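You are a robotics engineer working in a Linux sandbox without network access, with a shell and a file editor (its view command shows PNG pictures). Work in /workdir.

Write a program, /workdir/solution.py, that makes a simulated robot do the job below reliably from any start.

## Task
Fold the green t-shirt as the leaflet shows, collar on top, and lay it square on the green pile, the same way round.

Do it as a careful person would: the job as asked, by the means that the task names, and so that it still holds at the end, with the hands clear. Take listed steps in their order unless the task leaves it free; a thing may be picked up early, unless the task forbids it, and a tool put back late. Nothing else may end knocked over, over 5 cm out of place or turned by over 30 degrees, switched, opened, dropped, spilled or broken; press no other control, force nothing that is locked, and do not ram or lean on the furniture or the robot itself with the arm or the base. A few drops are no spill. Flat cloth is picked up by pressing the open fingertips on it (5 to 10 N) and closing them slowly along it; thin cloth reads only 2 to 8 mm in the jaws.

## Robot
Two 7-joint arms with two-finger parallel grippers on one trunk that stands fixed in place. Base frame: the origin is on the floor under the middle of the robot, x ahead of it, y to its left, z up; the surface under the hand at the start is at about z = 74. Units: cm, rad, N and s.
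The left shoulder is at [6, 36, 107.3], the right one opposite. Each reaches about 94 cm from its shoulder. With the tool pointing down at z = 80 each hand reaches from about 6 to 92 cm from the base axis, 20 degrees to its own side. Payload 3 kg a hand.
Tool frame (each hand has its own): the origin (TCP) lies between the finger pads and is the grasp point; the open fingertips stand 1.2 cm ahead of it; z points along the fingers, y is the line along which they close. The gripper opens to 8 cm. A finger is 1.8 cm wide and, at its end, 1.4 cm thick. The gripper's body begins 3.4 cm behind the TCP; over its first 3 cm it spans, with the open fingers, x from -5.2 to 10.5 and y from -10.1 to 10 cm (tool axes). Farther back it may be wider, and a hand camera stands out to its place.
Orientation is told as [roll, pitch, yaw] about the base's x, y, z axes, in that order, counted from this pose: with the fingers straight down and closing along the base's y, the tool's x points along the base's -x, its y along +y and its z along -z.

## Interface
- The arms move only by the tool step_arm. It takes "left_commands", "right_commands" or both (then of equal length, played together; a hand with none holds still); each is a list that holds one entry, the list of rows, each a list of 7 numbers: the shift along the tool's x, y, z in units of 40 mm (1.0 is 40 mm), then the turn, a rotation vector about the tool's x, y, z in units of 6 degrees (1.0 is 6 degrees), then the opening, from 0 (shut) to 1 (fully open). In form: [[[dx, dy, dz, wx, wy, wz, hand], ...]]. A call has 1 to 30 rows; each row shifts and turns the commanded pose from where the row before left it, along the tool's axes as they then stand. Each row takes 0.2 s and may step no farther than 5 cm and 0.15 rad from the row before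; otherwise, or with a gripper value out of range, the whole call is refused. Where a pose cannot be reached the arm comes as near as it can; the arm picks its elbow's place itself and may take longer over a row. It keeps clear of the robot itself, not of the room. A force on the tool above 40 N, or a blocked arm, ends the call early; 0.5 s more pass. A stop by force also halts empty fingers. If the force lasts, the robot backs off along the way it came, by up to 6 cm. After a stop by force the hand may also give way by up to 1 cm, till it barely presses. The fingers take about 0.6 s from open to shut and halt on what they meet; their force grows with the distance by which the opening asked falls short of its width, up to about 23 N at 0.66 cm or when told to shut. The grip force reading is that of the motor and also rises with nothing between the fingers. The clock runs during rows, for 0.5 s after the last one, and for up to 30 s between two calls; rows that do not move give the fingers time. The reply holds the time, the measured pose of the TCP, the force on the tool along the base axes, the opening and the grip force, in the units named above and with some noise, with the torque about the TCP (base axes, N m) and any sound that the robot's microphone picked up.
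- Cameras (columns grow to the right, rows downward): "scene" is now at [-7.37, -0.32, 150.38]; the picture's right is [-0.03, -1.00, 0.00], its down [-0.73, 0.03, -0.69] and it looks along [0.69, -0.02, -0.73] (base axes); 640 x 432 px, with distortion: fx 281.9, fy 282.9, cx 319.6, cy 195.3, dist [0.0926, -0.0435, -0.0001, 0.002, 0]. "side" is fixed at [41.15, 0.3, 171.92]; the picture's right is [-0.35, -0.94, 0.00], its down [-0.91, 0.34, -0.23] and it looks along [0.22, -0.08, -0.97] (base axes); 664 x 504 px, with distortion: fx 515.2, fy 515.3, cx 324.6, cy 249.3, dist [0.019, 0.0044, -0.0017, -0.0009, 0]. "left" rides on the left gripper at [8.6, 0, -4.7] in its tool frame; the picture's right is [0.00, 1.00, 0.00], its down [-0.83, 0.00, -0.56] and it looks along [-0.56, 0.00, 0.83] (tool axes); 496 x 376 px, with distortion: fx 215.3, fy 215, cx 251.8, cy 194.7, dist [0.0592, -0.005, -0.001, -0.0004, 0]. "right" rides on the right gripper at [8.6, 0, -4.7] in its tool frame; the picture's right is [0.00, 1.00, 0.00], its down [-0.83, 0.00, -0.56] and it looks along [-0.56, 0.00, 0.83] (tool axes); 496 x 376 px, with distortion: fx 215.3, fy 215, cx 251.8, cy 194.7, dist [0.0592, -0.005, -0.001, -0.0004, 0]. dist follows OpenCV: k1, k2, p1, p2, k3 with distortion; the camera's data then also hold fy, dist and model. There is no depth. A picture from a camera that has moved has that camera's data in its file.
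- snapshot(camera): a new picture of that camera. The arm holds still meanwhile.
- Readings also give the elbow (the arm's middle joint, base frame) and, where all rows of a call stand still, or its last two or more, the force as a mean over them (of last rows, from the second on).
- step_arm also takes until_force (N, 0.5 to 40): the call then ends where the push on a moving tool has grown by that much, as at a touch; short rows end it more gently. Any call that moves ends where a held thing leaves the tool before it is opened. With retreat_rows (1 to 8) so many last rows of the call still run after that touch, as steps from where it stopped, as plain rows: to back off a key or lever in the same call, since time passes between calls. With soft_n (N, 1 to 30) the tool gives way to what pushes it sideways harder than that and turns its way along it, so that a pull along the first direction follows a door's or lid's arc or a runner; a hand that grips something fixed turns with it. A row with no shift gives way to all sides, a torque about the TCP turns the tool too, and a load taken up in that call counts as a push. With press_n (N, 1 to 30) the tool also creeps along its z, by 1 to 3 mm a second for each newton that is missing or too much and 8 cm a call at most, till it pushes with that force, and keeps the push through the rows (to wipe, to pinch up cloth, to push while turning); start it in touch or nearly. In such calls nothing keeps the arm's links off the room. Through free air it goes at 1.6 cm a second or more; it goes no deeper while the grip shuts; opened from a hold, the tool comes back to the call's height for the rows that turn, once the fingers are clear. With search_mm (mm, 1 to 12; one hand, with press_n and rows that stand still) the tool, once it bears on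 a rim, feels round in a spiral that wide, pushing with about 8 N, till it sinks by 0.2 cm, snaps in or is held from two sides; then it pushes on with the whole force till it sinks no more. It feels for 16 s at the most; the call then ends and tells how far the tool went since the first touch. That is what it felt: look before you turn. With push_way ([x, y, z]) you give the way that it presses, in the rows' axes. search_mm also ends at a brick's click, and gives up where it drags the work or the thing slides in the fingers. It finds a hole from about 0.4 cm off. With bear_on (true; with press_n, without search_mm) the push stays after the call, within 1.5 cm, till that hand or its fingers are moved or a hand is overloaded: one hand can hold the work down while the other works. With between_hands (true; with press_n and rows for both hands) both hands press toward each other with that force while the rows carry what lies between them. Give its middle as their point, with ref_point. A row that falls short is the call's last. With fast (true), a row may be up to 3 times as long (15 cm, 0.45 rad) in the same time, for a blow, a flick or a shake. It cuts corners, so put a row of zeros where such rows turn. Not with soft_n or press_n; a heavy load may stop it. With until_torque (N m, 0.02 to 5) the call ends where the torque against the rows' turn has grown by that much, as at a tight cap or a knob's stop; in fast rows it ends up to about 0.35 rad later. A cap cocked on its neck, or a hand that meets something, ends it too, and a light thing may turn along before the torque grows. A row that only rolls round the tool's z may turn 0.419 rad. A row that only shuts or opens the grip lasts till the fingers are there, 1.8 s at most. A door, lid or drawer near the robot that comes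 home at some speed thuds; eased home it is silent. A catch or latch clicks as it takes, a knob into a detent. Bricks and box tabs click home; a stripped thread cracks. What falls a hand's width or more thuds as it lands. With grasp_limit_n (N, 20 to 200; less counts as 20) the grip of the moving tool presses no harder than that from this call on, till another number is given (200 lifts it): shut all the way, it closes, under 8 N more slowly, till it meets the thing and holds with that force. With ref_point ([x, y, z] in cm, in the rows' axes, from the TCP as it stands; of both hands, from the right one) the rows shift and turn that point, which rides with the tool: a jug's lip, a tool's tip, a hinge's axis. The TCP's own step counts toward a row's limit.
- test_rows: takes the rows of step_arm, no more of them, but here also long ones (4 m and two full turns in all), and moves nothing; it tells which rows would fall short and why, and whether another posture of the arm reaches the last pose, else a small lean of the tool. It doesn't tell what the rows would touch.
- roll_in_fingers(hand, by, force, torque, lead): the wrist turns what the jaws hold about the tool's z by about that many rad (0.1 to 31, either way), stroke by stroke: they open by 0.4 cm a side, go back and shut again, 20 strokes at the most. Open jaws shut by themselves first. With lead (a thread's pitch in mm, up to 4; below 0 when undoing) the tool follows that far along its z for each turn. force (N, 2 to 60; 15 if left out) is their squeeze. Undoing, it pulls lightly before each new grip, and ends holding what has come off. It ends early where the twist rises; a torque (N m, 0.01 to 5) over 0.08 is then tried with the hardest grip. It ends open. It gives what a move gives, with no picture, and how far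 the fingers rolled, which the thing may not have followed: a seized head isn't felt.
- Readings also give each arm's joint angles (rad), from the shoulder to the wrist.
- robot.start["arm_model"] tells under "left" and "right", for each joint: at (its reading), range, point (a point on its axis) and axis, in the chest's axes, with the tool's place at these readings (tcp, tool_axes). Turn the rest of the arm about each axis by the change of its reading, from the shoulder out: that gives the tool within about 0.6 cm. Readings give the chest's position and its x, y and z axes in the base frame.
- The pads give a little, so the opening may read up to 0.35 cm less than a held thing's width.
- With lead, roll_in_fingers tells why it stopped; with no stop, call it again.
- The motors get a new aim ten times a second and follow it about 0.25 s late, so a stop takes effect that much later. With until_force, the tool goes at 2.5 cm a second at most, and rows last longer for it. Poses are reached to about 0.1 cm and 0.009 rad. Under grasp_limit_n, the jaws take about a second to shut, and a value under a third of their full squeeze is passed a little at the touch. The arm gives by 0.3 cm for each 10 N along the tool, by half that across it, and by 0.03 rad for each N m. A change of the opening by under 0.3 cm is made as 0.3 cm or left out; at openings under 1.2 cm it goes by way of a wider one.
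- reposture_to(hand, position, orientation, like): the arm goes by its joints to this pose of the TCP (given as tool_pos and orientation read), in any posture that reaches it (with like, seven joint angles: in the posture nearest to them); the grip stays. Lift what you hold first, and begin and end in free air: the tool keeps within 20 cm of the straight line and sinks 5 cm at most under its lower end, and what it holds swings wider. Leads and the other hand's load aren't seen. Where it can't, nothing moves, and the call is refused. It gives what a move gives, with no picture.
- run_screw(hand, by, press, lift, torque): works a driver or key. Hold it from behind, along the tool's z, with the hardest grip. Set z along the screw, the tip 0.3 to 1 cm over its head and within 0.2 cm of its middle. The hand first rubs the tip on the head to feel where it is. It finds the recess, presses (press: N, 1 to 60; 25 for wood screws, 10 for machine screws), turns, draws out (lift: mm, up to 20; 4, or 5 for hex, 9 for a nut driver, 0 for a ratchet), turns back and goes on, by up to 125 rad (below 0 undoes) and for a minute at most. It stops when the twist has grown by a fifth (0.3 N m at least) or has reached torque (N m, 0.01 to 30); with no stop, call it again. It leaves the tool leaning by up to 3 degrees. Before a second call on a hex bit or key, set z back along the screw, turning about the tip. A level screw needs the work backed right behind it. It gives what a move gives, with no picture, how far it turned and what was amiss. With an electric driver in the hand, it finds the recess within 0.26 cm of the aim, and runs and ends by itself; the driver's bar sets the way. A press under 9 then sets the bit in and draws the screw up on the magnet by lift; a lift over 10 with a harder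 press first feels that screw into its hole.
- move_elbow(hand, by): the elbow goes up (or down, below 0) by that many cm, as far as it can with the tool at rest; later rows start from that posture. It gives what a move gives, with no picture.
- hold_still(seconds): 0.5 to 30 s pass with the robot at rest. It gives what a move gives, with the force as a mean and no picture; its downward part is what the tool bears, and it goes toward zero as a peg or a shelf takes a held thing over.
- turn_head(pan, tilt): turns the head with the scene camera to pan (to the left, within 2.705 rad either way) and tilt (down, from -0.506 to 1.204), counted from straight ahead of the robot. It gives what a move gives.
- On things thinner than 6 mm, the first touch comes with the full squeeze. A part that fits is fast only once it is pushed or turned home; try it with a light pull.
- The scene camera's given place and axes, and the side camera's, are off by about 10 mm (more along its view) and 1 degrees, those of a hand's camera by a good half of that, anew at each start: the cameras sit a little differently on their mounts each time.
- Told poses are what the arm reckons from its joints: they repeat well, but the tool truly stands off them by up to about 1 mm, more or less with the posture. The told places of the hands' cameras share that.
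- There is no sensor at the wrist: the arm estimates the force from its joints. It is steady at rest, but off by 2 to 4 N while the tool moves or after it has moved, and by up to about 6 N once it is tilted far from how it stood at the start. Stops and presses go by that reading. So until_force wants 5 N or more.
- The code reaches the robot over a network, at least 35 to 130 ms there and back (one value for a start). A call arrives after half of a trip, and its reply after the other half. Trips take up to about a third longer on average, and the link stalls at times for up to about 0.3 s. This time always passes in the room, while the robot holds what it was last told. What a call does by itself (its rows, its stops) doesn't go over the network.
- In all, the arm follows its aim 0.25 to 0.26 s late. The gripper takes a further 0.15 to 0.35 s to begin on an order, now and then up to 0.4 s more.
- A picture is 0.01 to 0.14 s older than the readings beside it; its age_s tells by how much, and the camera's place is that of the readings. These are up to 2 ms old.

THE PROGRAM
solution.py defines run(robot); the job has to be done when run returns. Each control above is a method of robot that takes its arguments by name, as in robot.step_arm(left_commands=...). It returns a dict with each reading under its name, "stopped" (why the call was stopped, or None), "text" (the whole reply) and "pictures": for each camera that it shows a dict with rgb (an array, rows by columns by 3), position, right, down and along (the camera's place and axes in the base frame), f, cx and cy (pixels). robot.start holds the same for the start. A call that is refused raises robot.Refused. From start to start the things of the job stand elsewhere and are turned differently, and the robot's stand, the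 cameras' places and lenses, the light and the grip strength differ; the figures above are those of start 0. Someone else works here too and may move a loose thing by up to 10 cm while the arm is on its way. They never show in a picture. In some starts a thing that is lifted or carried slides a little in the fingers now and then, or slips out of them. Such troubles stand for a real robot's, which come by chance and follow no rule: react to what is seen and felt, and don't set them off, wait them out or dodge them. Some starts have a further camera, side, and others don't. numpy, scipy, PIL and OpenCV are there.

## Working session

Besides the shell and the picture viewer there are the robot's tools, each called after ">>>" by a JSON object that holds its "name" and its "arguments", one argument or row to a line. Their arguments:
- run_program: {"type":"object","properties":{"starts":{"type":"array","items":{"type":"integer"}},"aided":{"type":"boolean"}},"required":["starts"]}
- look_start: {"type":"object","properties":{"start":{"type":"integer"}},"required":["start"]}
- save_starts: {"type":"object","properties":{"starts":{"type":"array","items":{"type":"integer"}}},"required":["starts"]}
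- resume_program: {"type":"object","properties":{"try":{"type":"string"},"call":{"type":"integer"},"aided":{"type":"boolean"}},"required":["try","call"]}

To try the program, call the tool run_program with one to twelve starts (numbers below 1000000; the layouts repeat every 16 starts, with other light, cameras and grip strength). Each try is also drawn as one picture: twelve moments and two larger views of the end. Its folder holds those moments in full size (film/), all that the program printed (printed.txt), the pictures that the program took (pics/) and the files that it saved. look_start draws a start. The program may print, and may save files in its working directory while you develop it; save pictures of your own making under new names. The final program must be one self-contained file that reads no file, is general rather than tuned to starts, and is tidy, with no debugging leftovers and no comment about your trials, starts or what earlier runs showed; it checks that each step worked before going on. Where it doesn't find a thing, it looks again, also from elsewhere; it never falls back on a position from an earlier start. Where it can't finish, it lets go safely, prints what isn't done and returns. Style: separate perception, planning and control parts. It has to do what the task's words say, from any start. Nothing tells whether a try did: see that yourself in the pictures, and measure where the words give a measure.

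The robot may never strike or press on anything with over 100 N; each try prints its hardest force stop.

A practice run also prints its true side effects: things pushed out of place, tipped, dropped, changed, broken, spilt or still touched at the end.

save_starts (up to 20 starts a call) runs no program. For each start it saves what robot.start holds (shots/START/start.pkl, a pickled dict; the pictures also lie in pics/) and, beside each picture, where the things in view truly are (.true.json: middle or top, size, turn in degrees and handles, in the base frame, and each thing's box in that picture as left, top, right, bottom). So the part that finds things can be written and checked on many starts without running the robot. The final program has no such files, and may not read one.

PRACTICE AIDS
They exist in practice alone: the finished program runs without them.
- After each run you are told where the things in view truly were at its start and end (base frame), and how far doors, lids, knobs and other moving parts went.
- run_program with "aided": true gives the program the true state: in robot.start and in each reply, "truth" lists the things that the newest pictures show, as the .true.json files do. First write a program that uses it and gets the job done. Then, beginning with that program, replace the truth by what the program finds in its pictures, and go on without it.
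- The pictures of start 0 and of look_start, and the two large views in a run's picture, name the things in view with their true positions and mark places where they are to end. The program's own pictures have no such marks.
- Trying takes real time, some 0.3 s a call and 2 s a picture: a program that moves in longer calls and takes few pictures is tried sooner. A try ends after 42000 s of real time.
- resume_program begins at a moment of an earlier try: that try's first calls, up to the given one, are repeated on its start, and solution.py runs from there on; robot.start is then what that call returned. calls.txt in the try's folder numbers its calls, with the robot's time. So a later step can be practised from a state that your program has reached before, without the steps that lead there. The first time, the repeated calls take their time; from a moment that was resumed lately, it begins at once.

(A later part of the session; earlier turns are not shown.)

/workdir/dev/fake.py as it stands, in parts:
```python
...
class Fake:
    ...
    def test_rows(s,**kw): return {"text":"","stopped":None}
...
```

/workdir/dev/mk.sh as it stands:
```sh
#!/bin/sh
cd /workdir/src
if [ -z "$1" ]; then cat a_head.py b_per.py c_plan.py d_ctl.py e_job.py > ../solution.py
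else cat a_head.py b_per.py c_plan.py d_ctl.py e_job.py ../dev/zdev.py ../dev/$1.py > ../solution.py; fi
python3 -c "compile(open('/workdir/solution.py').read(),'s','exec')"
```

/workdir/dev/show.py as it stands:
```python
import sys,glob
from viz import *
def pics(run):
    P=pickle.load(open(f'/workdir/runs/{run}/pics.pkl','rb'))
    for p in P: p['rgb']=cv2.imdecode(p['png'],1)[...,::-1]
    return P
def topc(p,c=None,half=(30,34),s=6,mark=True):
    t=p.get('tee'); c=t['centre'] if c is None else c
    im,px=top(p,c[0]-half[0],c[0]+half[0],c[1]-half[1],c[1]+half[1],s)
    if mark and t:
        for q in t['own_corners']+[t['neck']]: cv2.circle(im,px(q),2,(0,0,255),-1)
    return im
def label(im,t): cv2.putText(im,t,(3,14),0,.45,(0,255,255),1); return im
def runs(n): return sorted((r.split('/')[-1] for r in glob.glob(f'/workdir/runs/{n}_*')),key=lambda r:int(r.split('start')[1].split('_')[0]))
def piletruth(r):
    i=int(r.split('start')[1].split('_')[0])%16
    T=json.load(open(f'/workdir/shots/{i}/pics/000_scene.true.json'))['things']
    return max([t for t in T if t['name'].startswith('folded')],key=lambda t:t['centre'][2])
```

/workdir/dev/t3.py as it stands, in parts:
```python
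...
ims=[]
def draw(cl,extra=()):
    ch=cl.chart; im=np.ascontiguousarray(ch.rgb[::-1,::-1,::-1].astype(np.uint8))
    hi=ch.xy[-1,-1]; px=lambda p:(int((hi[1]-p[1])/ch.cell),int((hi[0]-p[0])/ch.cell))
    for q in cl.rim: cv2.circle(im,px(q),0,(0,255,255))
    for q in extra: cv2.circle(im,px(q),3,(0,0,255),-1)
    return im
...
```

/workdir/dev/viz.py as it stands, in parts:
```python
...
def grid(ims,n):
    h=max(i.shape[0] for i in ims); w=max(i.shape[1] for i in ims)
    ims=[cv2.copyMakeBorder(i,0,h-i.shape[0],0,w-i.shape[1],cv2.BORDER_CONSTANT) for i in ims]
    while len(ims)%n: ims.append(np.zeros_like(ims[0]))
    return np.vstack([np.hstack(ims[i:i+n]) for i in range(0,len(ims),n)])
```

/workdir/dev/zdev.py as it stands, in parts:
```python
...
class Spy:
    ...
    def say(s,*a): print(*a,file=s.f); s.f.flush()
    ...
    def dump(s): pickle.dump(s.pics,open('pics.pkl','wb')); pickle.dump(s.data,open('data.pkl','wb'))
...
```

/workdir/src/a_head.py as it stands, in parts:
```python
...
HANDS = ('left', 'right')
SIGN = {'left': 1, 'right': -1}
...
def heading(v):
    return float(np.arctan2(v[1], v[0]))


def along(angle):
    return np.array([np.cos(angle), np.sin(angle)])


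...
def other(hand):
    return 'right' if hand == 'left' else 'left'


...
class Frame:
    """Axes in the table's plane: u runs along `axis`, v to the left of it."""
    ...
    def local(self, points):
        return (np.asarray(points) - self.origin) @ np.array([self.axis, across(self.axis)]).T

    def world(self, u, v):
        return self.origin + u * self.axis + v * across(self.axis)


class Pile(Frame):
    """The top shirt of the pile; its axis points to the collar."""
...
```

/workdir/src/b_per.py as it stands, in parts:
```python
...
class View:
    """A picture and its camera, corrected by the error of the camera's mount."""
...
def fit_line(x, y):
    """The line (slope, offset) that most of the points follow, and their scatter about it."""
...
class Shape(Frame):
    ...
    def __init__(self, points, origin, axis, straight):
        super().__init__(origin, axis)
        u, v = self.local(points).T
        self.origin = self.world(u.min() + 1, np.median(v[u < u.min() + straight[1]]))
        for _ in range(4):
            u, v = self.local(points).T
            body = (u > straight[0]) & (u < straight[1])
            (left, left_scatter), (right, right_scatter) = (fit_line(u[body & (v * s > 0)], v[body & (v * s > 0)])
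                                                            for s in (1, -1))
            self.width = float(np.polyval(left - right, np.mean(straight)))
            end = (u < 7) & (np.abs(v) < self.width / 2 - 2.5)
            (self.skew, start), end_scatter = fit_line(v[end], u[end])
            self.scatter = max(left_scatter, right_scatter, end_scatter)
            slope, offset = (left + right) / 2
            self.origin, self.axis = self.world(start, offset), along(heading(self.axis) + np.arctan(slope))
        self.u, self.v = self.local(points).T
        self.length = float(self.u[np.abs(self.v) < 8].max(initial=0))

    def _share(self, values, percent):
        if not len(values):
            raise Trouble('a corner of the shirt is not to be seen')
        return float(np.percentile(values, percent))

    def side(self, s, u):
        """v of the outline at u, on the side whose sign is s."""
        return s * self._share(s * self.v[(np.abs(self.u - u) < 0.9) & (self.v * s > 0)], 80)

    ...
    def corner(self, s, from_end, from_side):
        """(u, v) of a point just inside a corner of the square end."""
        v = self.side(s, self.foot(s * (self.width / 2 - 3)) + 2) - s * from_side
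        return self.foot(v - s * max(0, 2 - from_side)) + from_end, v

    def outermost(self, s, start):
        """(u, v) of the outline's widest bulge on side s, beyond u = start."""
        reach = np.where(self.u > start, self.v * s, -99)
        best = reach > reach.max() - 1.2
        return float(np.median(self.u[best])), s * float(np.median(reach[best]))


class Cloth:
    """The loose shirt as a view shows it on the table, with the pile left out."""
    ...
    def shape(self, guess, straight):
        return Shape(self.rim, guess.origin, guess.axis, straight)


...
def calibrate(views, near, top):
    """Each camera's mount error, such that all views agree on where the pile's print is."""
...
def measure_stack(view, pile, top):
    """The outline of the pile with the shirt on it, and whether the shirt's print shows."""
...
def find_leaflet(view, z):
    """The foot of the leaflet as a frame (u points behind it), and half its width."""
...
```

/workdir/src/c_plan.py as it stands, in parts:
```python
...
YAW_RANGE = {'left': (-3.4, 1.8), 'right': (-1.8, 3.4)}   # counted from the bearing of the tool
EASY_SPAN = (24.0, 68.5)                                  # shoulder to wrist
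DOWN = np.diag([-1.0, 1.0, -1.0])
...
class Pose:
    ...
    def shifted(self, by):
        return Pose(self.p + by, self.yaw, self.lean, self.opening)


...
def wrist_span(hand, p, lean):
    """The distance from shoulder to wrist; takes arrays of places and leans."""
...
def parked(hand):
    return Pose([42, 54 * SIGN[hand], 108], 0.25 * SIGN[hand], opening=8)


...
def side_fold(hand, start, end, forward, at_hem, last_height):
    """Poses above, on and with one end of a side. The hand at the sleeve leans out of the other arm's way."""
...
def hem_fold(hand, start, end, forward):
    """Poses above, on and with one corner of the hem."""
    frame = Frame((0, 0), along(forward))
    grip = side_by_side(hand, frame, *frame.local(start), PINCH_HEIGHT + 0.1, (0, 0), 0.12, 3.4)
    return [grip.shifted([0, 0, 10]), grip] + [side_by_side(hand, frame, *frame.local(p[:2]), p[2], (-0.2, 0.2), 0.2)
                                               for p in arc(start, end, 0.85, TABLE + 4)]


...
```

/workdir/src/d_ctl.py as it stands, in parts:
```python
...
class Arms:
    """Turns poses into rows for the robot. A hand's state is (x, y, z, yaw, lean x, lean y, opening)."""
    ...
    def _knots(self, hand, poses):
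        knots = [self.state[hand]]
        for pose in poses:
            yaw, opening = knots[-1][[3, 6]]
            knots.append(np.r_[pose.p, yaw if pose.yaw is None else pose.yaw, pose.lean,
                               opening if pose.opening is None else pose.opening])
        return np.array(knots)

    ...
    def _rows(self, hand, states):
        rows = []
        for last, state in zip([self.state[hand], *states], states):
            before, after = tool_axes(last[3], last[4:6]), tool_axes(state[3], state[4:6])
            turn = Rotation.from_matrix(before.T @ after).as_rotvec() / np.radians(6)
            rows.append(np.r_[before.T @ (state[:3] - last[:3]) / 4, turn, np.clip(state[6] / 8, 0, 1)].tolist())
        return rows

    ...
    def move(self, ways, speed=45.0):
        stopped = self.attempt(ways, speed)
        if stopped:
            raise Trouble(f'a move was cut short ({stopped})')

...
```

View /tmp/a.png

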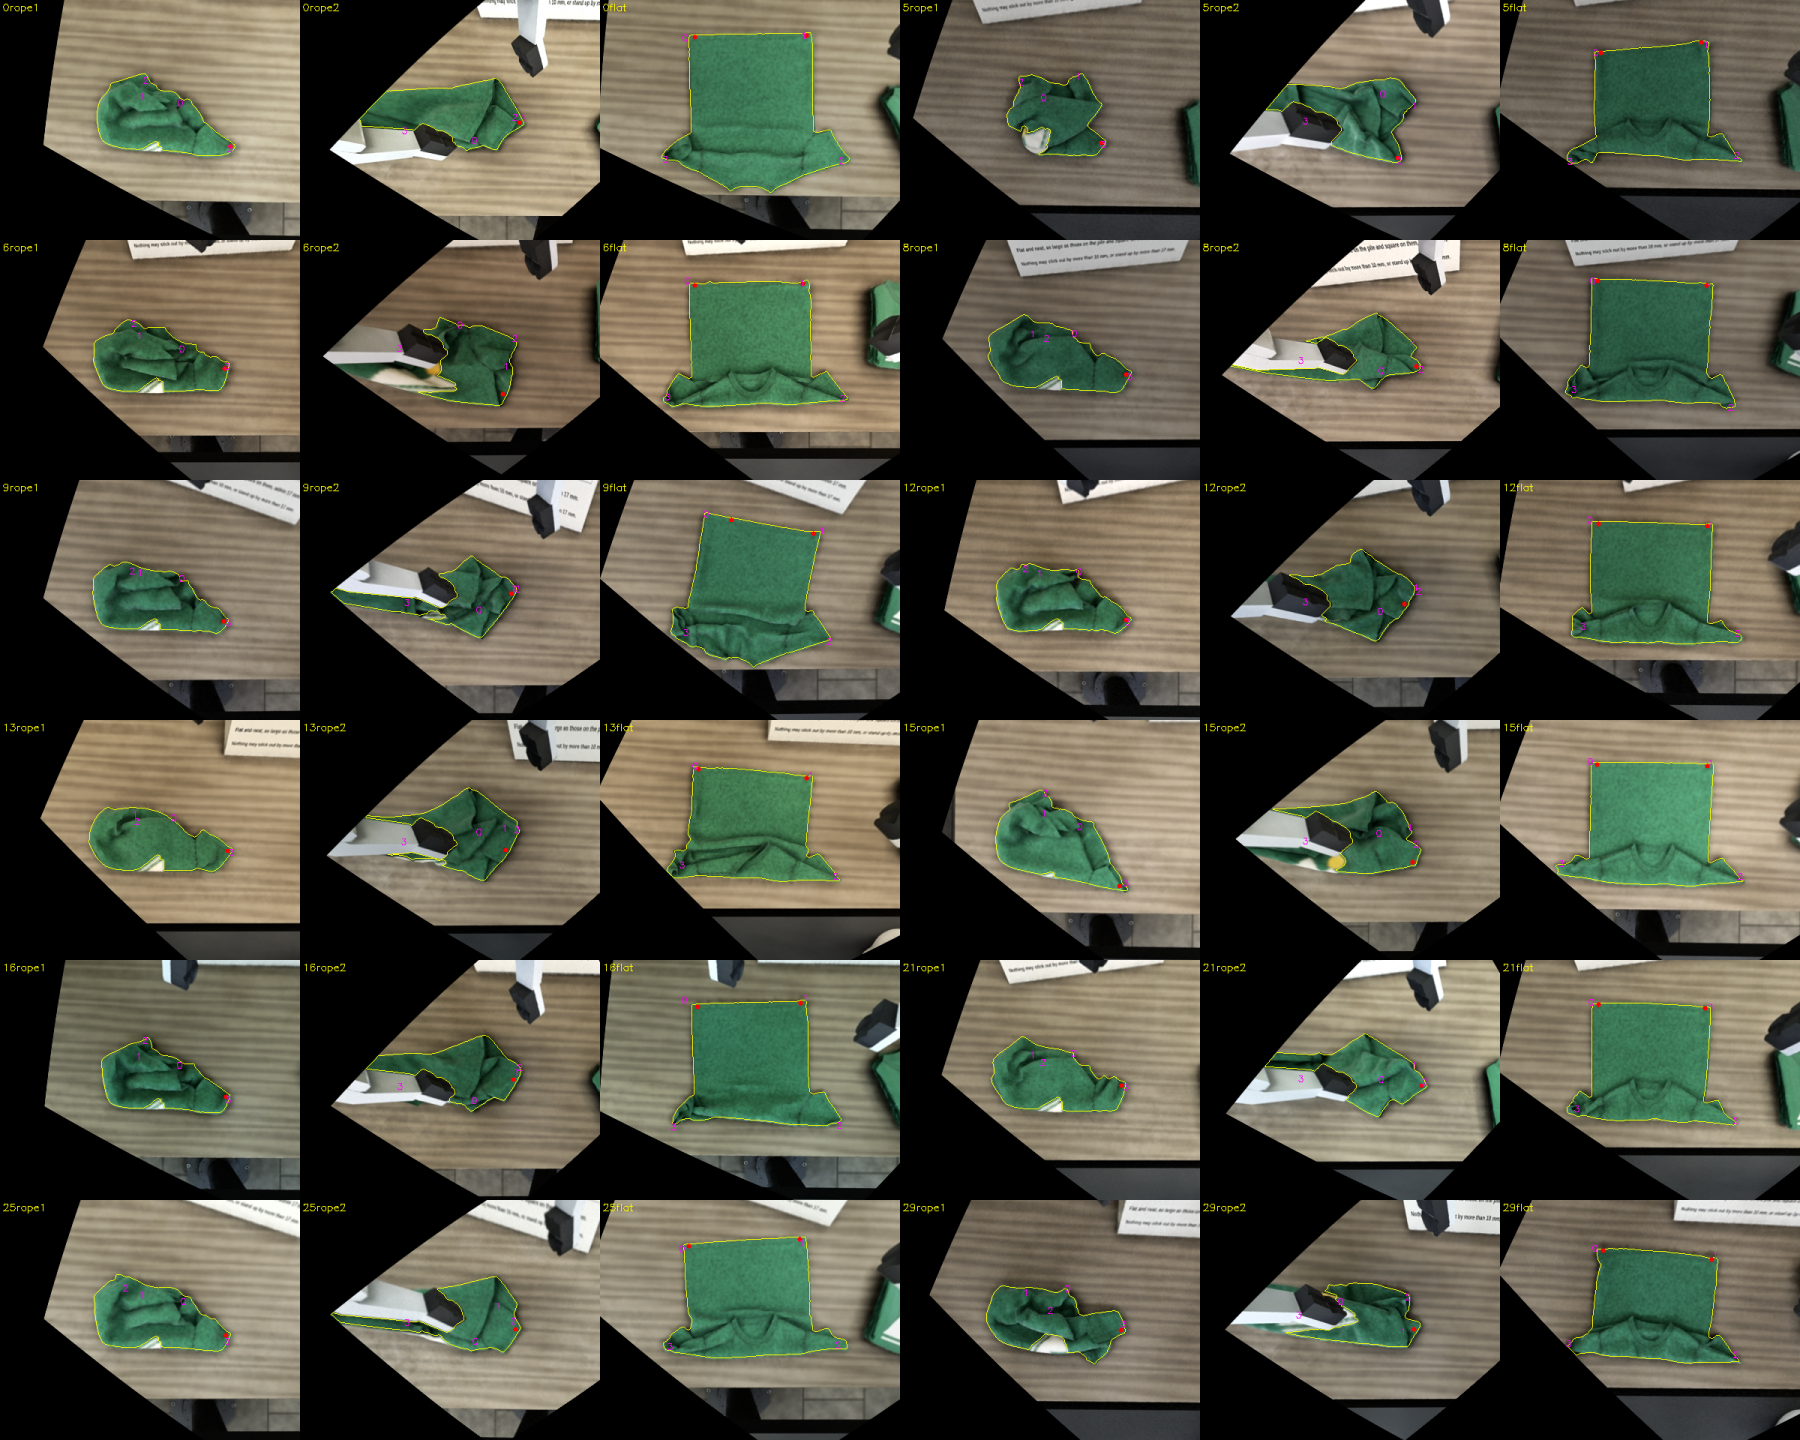

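```bash
cd /workdir/dev; python3 - <<'E'
import re
s=open('../src/b_per.py').read()
s=s.replace("""            body = (u > straight[0]) & (u < straight[1])
""","""            body = (u > straight[0]) & (u < straight[1])
            body &= np.abs(v) > 0.6 * self._share(np.abs(v[body]), 50)
""")
s=s.replace("(self.v * s > 0)], 80)","(self.v * s > 0)], 95)")
open('../src/b_per.py','w').write(s)
E
python3 t3.py | grep start9
cat > t4.py <<'E'
exec(''.join(open(f'../src/{f}.py').read() for f in('a_head','b_per','c_plan')))
from show import pics,runs,label,grid,piletruth,top
exec(open('t3.py').read().split("ims=[]")[1].split("for r in")[0]); ims=[]
r='004_start0';P=pics(r); t=piletruth(r); c=np.array(t['centre'][:2]); v=View(P[0],'scene')
leaf=find_leaflet(v,74)[0]; pl=Pile(c,along(np.radians(t['yaw']+90)),21.8,17.9)
P7=pics('007_start0'); M=calibrate([v]+[View(p,p['cam']) for p in P7 if p['tag']=='cal'],c,78.2)
for p in P7:
    if p['tag']=='cal': continue
    cc=np.array(p['tee']['centre'][:2])
    cl=Cloth(View(p,p['cam'],M[p['cam']]),cc-[32,40],cc+[32,40],pl,leaf)
    s=cl.shape(Frame(cc+[20,0],(-1,0)),(3,20) if p['tag']!='hem' else (2.5,13)); ex=[s.world(*s.corner(k,.6,1.6)) for k in(1,-1)]+[s.world(*s.outermost(k,min(22,s.length/2))) for k in(1,-1)]
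    print(p['tag'],f'o{s.origin.round(1)} w{s.width:.1f} l{s.length:.1f} sk{s.skew:.2f} sc{s.scatter:.2f} pr{cl.shows_print}',[np.round(s.outermost(k,min(22,s.length/2)),1) for k in(1,-1)],s.local(np.array(p['tee']['own_corners']+[p['tee']['neck']])[:,:2]).round(1).tolist())
    ims.append(label(draw(cl,ex),p['tag']))
for r in('008_start0','009_start0'):
  for p in pics(r):
    if p['tag']=='placed':
        rim,pr=measure_stack(View(p,p['cam'],M[p['cam']]),pl,78.2); l=pl.local(rim); print(r,pr,l.min(0).round(1),l.max(0).round(1),pl.local(np.array(p['tee']['corners'])[:,:2]).round(1).tolist())
        ims.append(label(p['rgb'][...,::-1].copy(),r))
print(p['tee'])
cv2.imwrite('/tmp/a.png',grid(ims,4))
E
python3 t4.py
```

```text
004_start9 mid [-0.6 -0.8] ar272 [ 0.   19.06  0.49][(97.0), (115.0), (118.0), (117.0)] [ 1.   31.21  0.33][(87.0), (85.0), (116.0), (117.0)] w30.3 sk0.47 sc2.89 prFalseTraceback (most recent call last):
  File "/workdir/dev/t4.py", line 6, in <module>
    P7=pics('007_start0'); M=calibrate([v]+[View(p,p['cam']) for p in P7 if p['tag']=='cal'],c,78.2)
                             ~~~~~~~~~^^^^^^^^^^^^^^^^^^^^^^^^^^^^^^^^^^^^^^^^^^^^^^^^^^^^^^^^^^^^^^
  File "<string>", line 320, in calibrate
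Trouble: the print on the pile was not seen often enough
```

View /tmp/a.png

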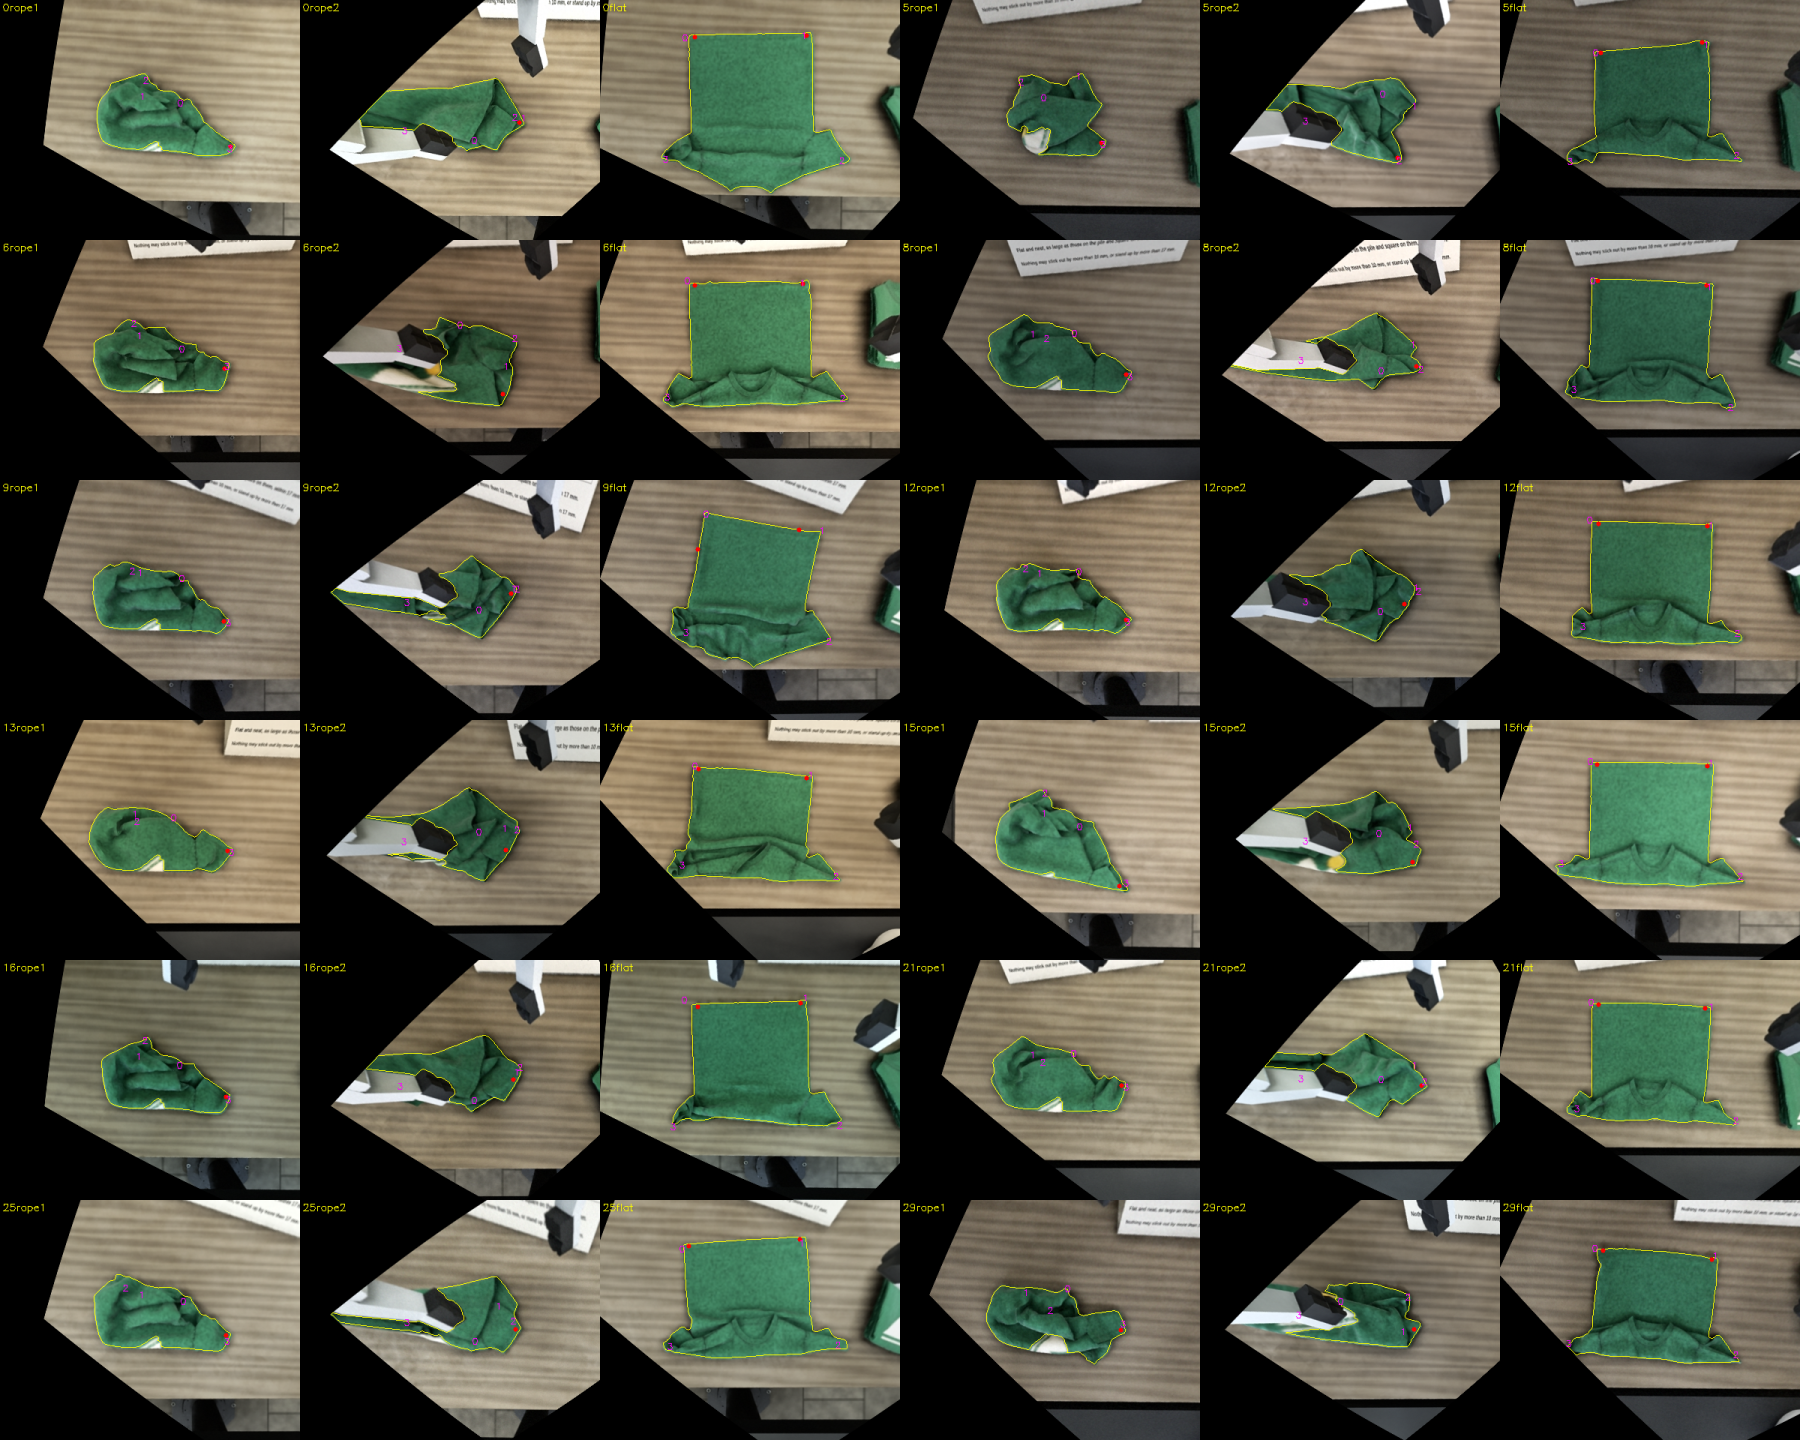

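```bash
cd /workdir/dev; python3 - <<'E'
import re
s=open('../src/b_per.py').read()
s=s.replace("""            body &= np.abs(v) > 0.6 * self._share(np.abs(v[body]), 50)
""","")
s=s.replace("""        self.origin = self.world(u.min() + 1, np.median(v[u < u.min() + straight[1]]))
""","""        near = u < u.min() + 12
        middle = (v[near].min() + v[near].max()) / 2
        end = near & (np.abs(v - middle) < 0.3 * np.ptp(v[near]))
        (slope, start), _ = fit_line(v[end] - middle, u[end])
        self.origin, self.axis = self.world(start, middle), along(heading(self.axis) - np.arctan(slope))
""")
open('../src/b_per.py','w').write(s)
E
python3 t3.py | cut -c1-12,60-
sed -i "s/M=calibrate(\[v\]+\[View(p,p\['cam'\]) for p in P7 if p\['tag'\]=='cal'\],c,78.2)/M=calibrate([v]+[View(p,p['cam']) for p in P7+P if p['tag'][:3]=='cal']+[View(p,p['cam']) for p in P7 if p['tag']!='cal'],c,78.2)/" t4.py; rm /tmp/a.png; python3 t4.py
```

```text
004_start0 m, (85.0), (117.0), (117.0)] w32.9 sk-0.00 sc0.12 prFalse
004_start5 m), (116.0), (88.0), (117.0)] [ 1.   33.4   0.28][(88.0), (85.0), (117.0), (117.0)] w30.5 sk-0.09 sc0.22 prFalse
004_start6 m, (84.0), (117.0), (118.0)] w32.2 sk0.01 sc0.33 prFalse
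004_start8 m, (85.0), (116.0), (117.0)] w32.0 sk-0.02 sc0.16 prFalse
004_start9 m, (115.0), (118.0), (117.0)] [ 1.   31.21  0.33][(87.0), (85.0), (116.0), (117.0)] w30.7 sk-0.01 sc0.11 prFalse
004_start12 ), (86.0), (117.0), (117.0)] w32.1 sk-0.01 sc0.12 prFalse
004_start13 ), (86.0), (118.0), (117.0)] w31.5 sk0.01 sc0.29 prFalse
004_start15 ), (86.0), (117.0), (117.0)] w32.2 sk-0.02 sc0.12 prFalse
004_start16 ), (84.0), (118.0), (117.0)] w30.8 sk0.01 sc0.14 prFalse
004_start21 ), (86.0), (117.0), (117.0)] w31.4 sk0.01 sc0.21 prFalse
004_start25 ), (87.0), (116.0), (117.0)] w32.8 sk-0.01 sc0.12 prFalse
004_start29 ), (86.0), (116.0), (118.0)] w31.6 sk-0.00 sc0.61 prFalse
flat o[77.   9.1] w32.1 l42.9 sk-0.01 sc0.20 prFalse [array([31.9, 20.8]), array([ 34.2, -22.4])] [[0.9, -16.2], [0.9, 14.6], [30.3, 21.4], [35.6, -21.8], [42.2, 0.1]]
foldR o[77.6 11. ] w25.2 l43.8 sk-0.00 sc0.11 prFalse [array([32.4, 12.4]), array([ 33.7, -20.3])] [[0.6, -12.6], [0.6, 6.1], [30.6, 2.2], [34.7, -19.6], [42.7, 2.9]]
foldL o[77.8  8.9] w18.2 l44.1 sk0.01 sc0.20 prFalse [array([32.3,  8.5]), array([31.9, -9.2])] [[1.1, -4.4], [0.8, 2.5], [30.5, -2.1], [34.8, 3.9], [42.8, -1.3]]
hem o[50.4 11.5] w18.8 l14.5 sk0.05 sc5.09 prFalse [array([8.6, 8.9]), array([  9.6, -11.8])] [[13.3, -9.1], [17.0, -3.6], [2.3, -0.4], [9.0, 2.5], [12.9, -6.0]]
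hem o[56.  20.9] w16.7 l28.2 sk0.94 sc3.46 prFalse [array([18. ,  6.9]), array([18.5, -6.8])] [[20.0, -12.0], [25.4, -8.2], [12.9, -0.0], [20.1, 0.3], [20.8, -9.1]]
hem o[56.1  8.4] w19.5 l23.5 sk-0.02 sc0.08 prFalse [array([17.3,  9.9]), array([15.5, -9.8])] [[22.8, -3.0], [22.5, 3.2], [7.9, -2.2], [11.9, 4.0], [19.9, -1.0]]
008_start0 True [-10.9 -16.7] [20.7  9.4] [[22.5, -0.2], [11.0, 9.1], [5.8, -13.7], [13.2, -20.2]]
008_start0 True [-11.  -16.9] [21.2  8.9] [[22.5, -0.2], [11.0, 9.1], [5.8, -13.7], [13.2, -20.2]]
009_start0 False [-12.1 -12.7] [12.3 11.2] [[9.7, 10.6], [-9.5, 9.3], [-11.1, -7.7], [9.7, -8.9]]
009_start0 False [-12.2 -12. ] [12.2 14.8] [[9.7, 10.6], [-9.5, 9.3], [-11.1, -7.7], [9.7, -8.9]]
{'name': 'green t-shirt', 'centre': [47.8, -24.7, 79.6], 'corners': [[52.7, -11.0, 79.8], [36.0, -20.6, 80.5], [42.0, -36.6, 80.7], [61.2, -28.6, 78.9]], 'top_z': 81.7, 'own_corners': [[52.9, -11.5, 78.6], [56.4, -26.9, 79.7], [47.8, -22.0, 79.8], [53.4, -24.9, 78.8]], 'lies_open': 0.3, 'neck': [58.0, -20.2, 78.3]}
```

View /tmp/a.png

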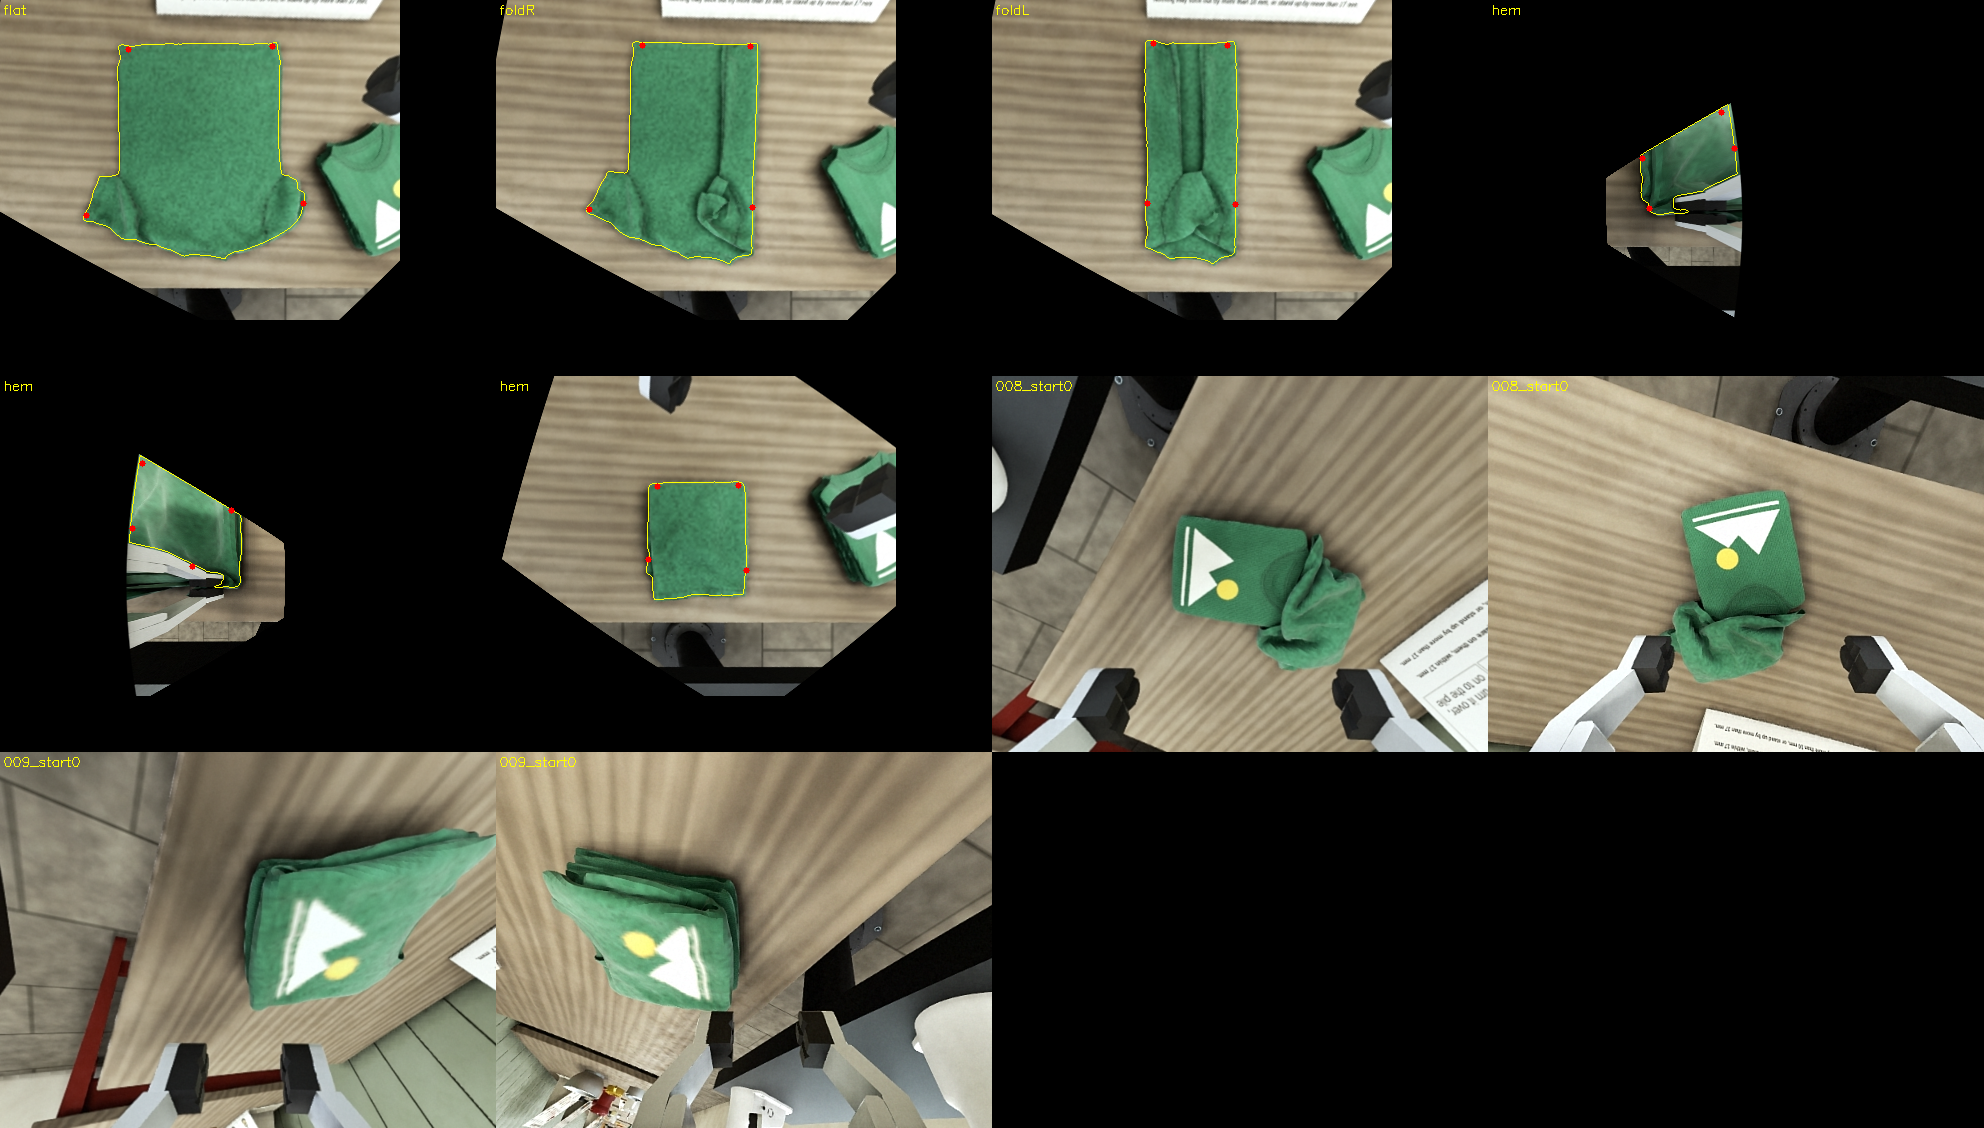

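```bash
cd /workdir/dev; cat p1.py t2.py; cat ../runs/014_start11/log.txt | head -30 | cut -c1-250
```

```text
def probe(S,A,ways):
    rows={h+'_commands':[A._rows(h,A._knots(h,w)[1:])] for h,w in ways.items()}
    try: r=S._r.test_rows(**rows)
    except Exception as e: return 'REFUSED '+str(e)
    return r['text']
def run(robot):
    S=Spy(robot); A=Arms(S); out={}
    try:
        A.move({h:[Pose([38,52*SIGN[h],108],0.23*SIGN[h])] for h in HANDS})
        S.say(A.reading['left_joint angles'],A.reading['right_joint angles'],A.reading['left_elbow'],A.reading['right_elbow'])
        P=lambda x,y:np.array([x,y],float)
        for xh in (56,58,60,64,68,72,74,76,78):
          for yc in (-4,0,4,8,12,16):
            for k,h in ((-1,'right'),(1,'left')):
                w={}
                for g,(u,v) in {h:(1.7,15.3),other(h):(34,23.6)}.items():
                    a=side_fold(g,P(xh-u,yc+k*v),P(xh-u,yc+k*(18.5-v)),0,g==h,76.3)
                    w[g]=a+[a[-1].shifted([0,0,9])]
                out['side'+h,xh,yc]=probe(S,A,w)
            w={}
            for h in HANDS:
                st=P(xh-.8,yc+SIGN[h]*7); a=hem_fold(h,st,P(xh-39.5,st[1]),0)
                w[h]=a+[a[-1].shifted([0,0,9])]
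            out['hem',xh,yc]=probe(S,A,w)
        for nm,d in (('L',90),('R',-90),('out',0),('in',180)):
          for dd in (-18,18):
            way=along(np.radians(d+dd))
            for loaded in (0,1):
              for h in (('right','left') if nm=='out' else ('right',)):
                if nm=='in' and not loaded or nm=='out' and loaded or nm=='R' and not loaded: continue
                for x in (36,42,48,54,60,66):
                  for y in (-44,-34,-24,-14,-4):
                    q=pushing(h,P(x,y)-way*10.5,way,loaded); b=q.shifted(at(-2.5*way,0))
                    out['push',nm,dd,loaded,h,x,y]=probe(S,A,{h:[b.shifted([0,0,12]),b,q.shifted(at(3*way,0))]})
    except Exception: S.say(traceback.format_exc())
    pickle.dump(out,open('probe.pkl','wb'))
import pickle,re,collections,sys
o=pickle.load(open(f'/workdir/runs/{sys.argv[1]}/probe.pkl','rb'))
def code(t):
    if 'every row' in t: return '.'
    s=''
    for m in re.finditer(r'(left|right) hand would fall short: row ([\d, ]+)\(row \d+: ([^;]*); short by ([\d.]+)',t):
        w=m[3]; s+=m[1][0].upper()+m[2].split(',')[0].strip()+('s' if 'stretch' in w else 'j'+w[6] if 'joint' in w else 'm' if 'other arm' in w else 'b' if 'body' in w else '?')
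    return s or t[:8]
G=collections.defaultdict(dict)
for k,v in o.items(): G[k[:-2]][k[-2:]]=code(v)
for g,d in G.items():
    xs=sorted({k[0] for k in d},reverse=True); ys=sorted({k[1] for k in d},reverse=True)
    print(g,' '.join(f'{y:<5}' for y in ys))
    for x in xs:
        row=[d.get((x,y),'') for y in ys]
        if set(row)!={'.'}: print('   ',x,' '.join(f'{c:<5}' for c in row))
print({re.search(r'row \d+: ([^;]*)',t)[1] for t in o.values() if 'short' in t})
#1 7s clk3.0 []  L[38.0, 52.0, 108.0] F[-0.4, 1.3, -0.7] w7.99 R[38.1, -52.0, 108.0] F[-1.1, 1.0, -0.1] w7.99
[-0.564, -0.607, 0.091, 2.625, 0.059, 1.122, -0.286] [0.182, -0.723, -0.571, 2.609, -0.394, 1.196, 0.11] [-3.11, 29.3, 137.91] [-8.61, -43.19, 135.6]
```

```bash
cd /workdir/dev; cat > p2.py <<'E'
def probe(S,A,ways):
    rows={}
    for h,w in ways.items():
        k=A._knots(h,w); rows[h+'_commands']=[A._rows(h,np.vstack([(k[0]+k[1])/2,k[1:]]))]
    try: r=S._r.test_rows(**rows)
    except Exception as e: return 'REFUSED '+str(e)
    return r['text']
def dev(S):
    A=Arms(S); out={}
    try:
        A.move({h:[parked(h)] for h in HANDS})
        P=lambda x,y:np.array([x,y],float)
        for xh in (55,58,61,64,68,72,74,76):
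          for yc in (-4,0,4,8,12):
            for k,h in ((-1,'right'),(1,'left')):
                w={}
                for g,(u,v) in {h:(1.7,15.3),other(h):(34,23.6)}.items():
                    a=side_fold(g,P(xh-u,yc+k*v),P(xh-u,yc+k*(18.5-v)),0,g==h,76.3)
                    w[g]=a+[a[-1].shifted([0,0,9])]
                out['side'+h,xh,yc]=probe(S,A,w)
            w={}
            for h in HANDS:
                st=P(xh-.8,yc+SIGN[h]*7); a=hem_fold(h,st,P(xh-39.5,st[1]),0)
                w[h]=a+[a[-1].shifted([0,0,9])]
            out['hem',xh,yc]=probe(S,A,w)
    except Exception: S.say(traceback.format_exc())
    pickle.dump(out,open('probe.pkl','wb'))
E
./mk.sh p2
```

```text
(no output)
```

>>> {"name": "run_program", "arguments": {
  "starts": [11],
  "aided": true
}}

```text
start 11: the program ran to its end; ended at 11 s after 121 calls; force stops 0; side effects: none; picture: runs/015_start11/film.png
truly, at the start (base frame, cm): green t-shirt middle [42.3, 25.7, 76.8], its own corners (two of the hem, then the upper outer ends) [[39.9, 19.6, 74.2], [48.9, 21.6, 74.2], [51.9, 24.3, 74.1], [33.7, 22.1, 74.1]], the middle of its top edge [45.3, 35.4, 74.2], 20% lying open; folded green t-shirt middle [36.9, -5.8, 77.1], turned -106.0 degrees; folded green t-shirt middle [37.6, -6.9, 75.0], turned -109.0 degrees; t-shirt leaflet middle [74.8, 20.5, 87.3], turned -81.0 degrees
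truly, at the end (base frame, cm): green t-shirt middle [42.3, 25.7, 76.8], its own corners (two of the hem, then the upper outer ends) [[39.9, 19.6, 74.2], [48.9, 21.6, 74.2], [51.9, 24.3, 74.1], [33.7, 22.1, 74.1]], the middle of its top edge [45.3, 35.4, 74.2], 20% lying open
```

```bash
cd /workdir/dev; python3 t2.py 015_start11; cat ../runs/015_start11/log.txt | cut -c1-300
```

```text
('sideright',) 12    8     4     0     -4   
    58 L12b  .     .     .     .    
    55 L12j4 .     .     .     .    
('sideleft',) 12    8     4     0     -4   
    58 L3m   .     .     .     .    
    55 L3mR3m R3m   .     .     .    
('hem',) 12    8     4     0     -4   
    61 L10j4 .     L12b  .     .    
    58 L10j2 L10j4 L11m  .     .    
    55 L9j4  L9j4  L11m  L12b  L12?R12j4
{'joint 4 at its end (1 is at the shoulder)', "the arm would meet the robot's body", 'joint 2, 4 at its end (1 is at the shoulder)', 'the arm would meet the other arm', "the arm can't take that pose from this posture"}
#1 6s clk2.3 []  L[42.1,54.0,108.0] F[-0.4,1.6,-0.6] w7.99 q[-0.6,-0.5,0.1,2.5,0.1,1.1,-0.2] R[41.9,-54.0,108.0] F[-0.6,0.8,-0.3] w7.99 q[0.2,-0.6,-0.6,2.5,-0.3,1.1,0.1]
```

```bash
cd /workdir/dev; python3 - <<'E'
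s=open('../src/c_plan.py').read()
s=s.replace("p[2], (-0.2, 0.2), 0.2)","p[2], (-0.45, 0.2), 0.2)")
s=s.replace("EASY_SPAN = (24.0, 68.5)","EASY_SPAN = (24.0, 68.5)")
open('../src/c_plan.py','w').write(s)
E
cat > t5.py <<'E'
exec(''.join(open(f'../src/{f}.py').read() for f in('a_head','b_per','c_plan')))
P=lambda x,y:np.array([x,y],float)
for xh in (55,58,61,64):
  for yc in (0,4,8):
    h='left'; st=P(xh-.8,yc+7); a=hem_fold(h,st,P(xh-39.5,st[1]),0)
    print(xh,yc,[(round(float(wrist_span(h,q.p,q.lean)),1),round(float(q.lean[0]),2)) for q in a[-4:]+[a[-1].shifted([0,0,9])]])
E
python3 t5.py
```

```text
55 0 [(24.5, 0.0), (24.2, -0.31), (23.6, -0.45), (24.0, -0.41), (21.9, -0.41)]
55 4 [(24.3, -0.17), (23.5, -0.45), (20.6, -0.45), (21.6, -0.45), (19.3, -0.45)]
55 8 [(24.2, -0.29), (21.2, -0.45), (18.0, -0.45), (19.0, -0.45), (16.5, -0.45)]
58 0 [(26.5, 0.0), (24.2, -0.17), (24.1, -0.35), (24.1, -0.29), (22.2, -0.29)]
58 4 [(24.3, -0.03), (24.2, -0.35), (22.8, -0.45), (23.4, -0.45), (21.4, -0.45)]
58 8 [(24.1, -0.15), (23.7, -0.45), (20.3, -0.45), (20.9, -0.45), (18.9, -0.45)]
61 0 [(28.6, 0.0), (24.1, -0.01), (24.2, -0.21), (24.0, -0.13), (22.0, -0.13)]
61 4 [(26.1, 0.0), (24.3, -0.21), (24.0, -0.39), (24.2, -0.37), (22.4, -0.37)]
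61 8 [(24.1, -0.01), (24.1, -0.33), (22.8, -0.45), (23.1, -0.45), (21.4, -0.45)]
64 0 [(30.9, 0.0), (26.0, 0.0), (24.1, -0.05), (24.5, 0.0), (22.3, 0.0)]
64 4 [(28.5, 0.0), (24.3, -0.07), (24.1, -0.25), (24.2, -0.23), (22.4, -0.23)]
64 8 [(26.4, 0.0), (24.1, -0.19), (24.2, -0.39), (24.0, -0.37), (22.4, -0.37)]
```

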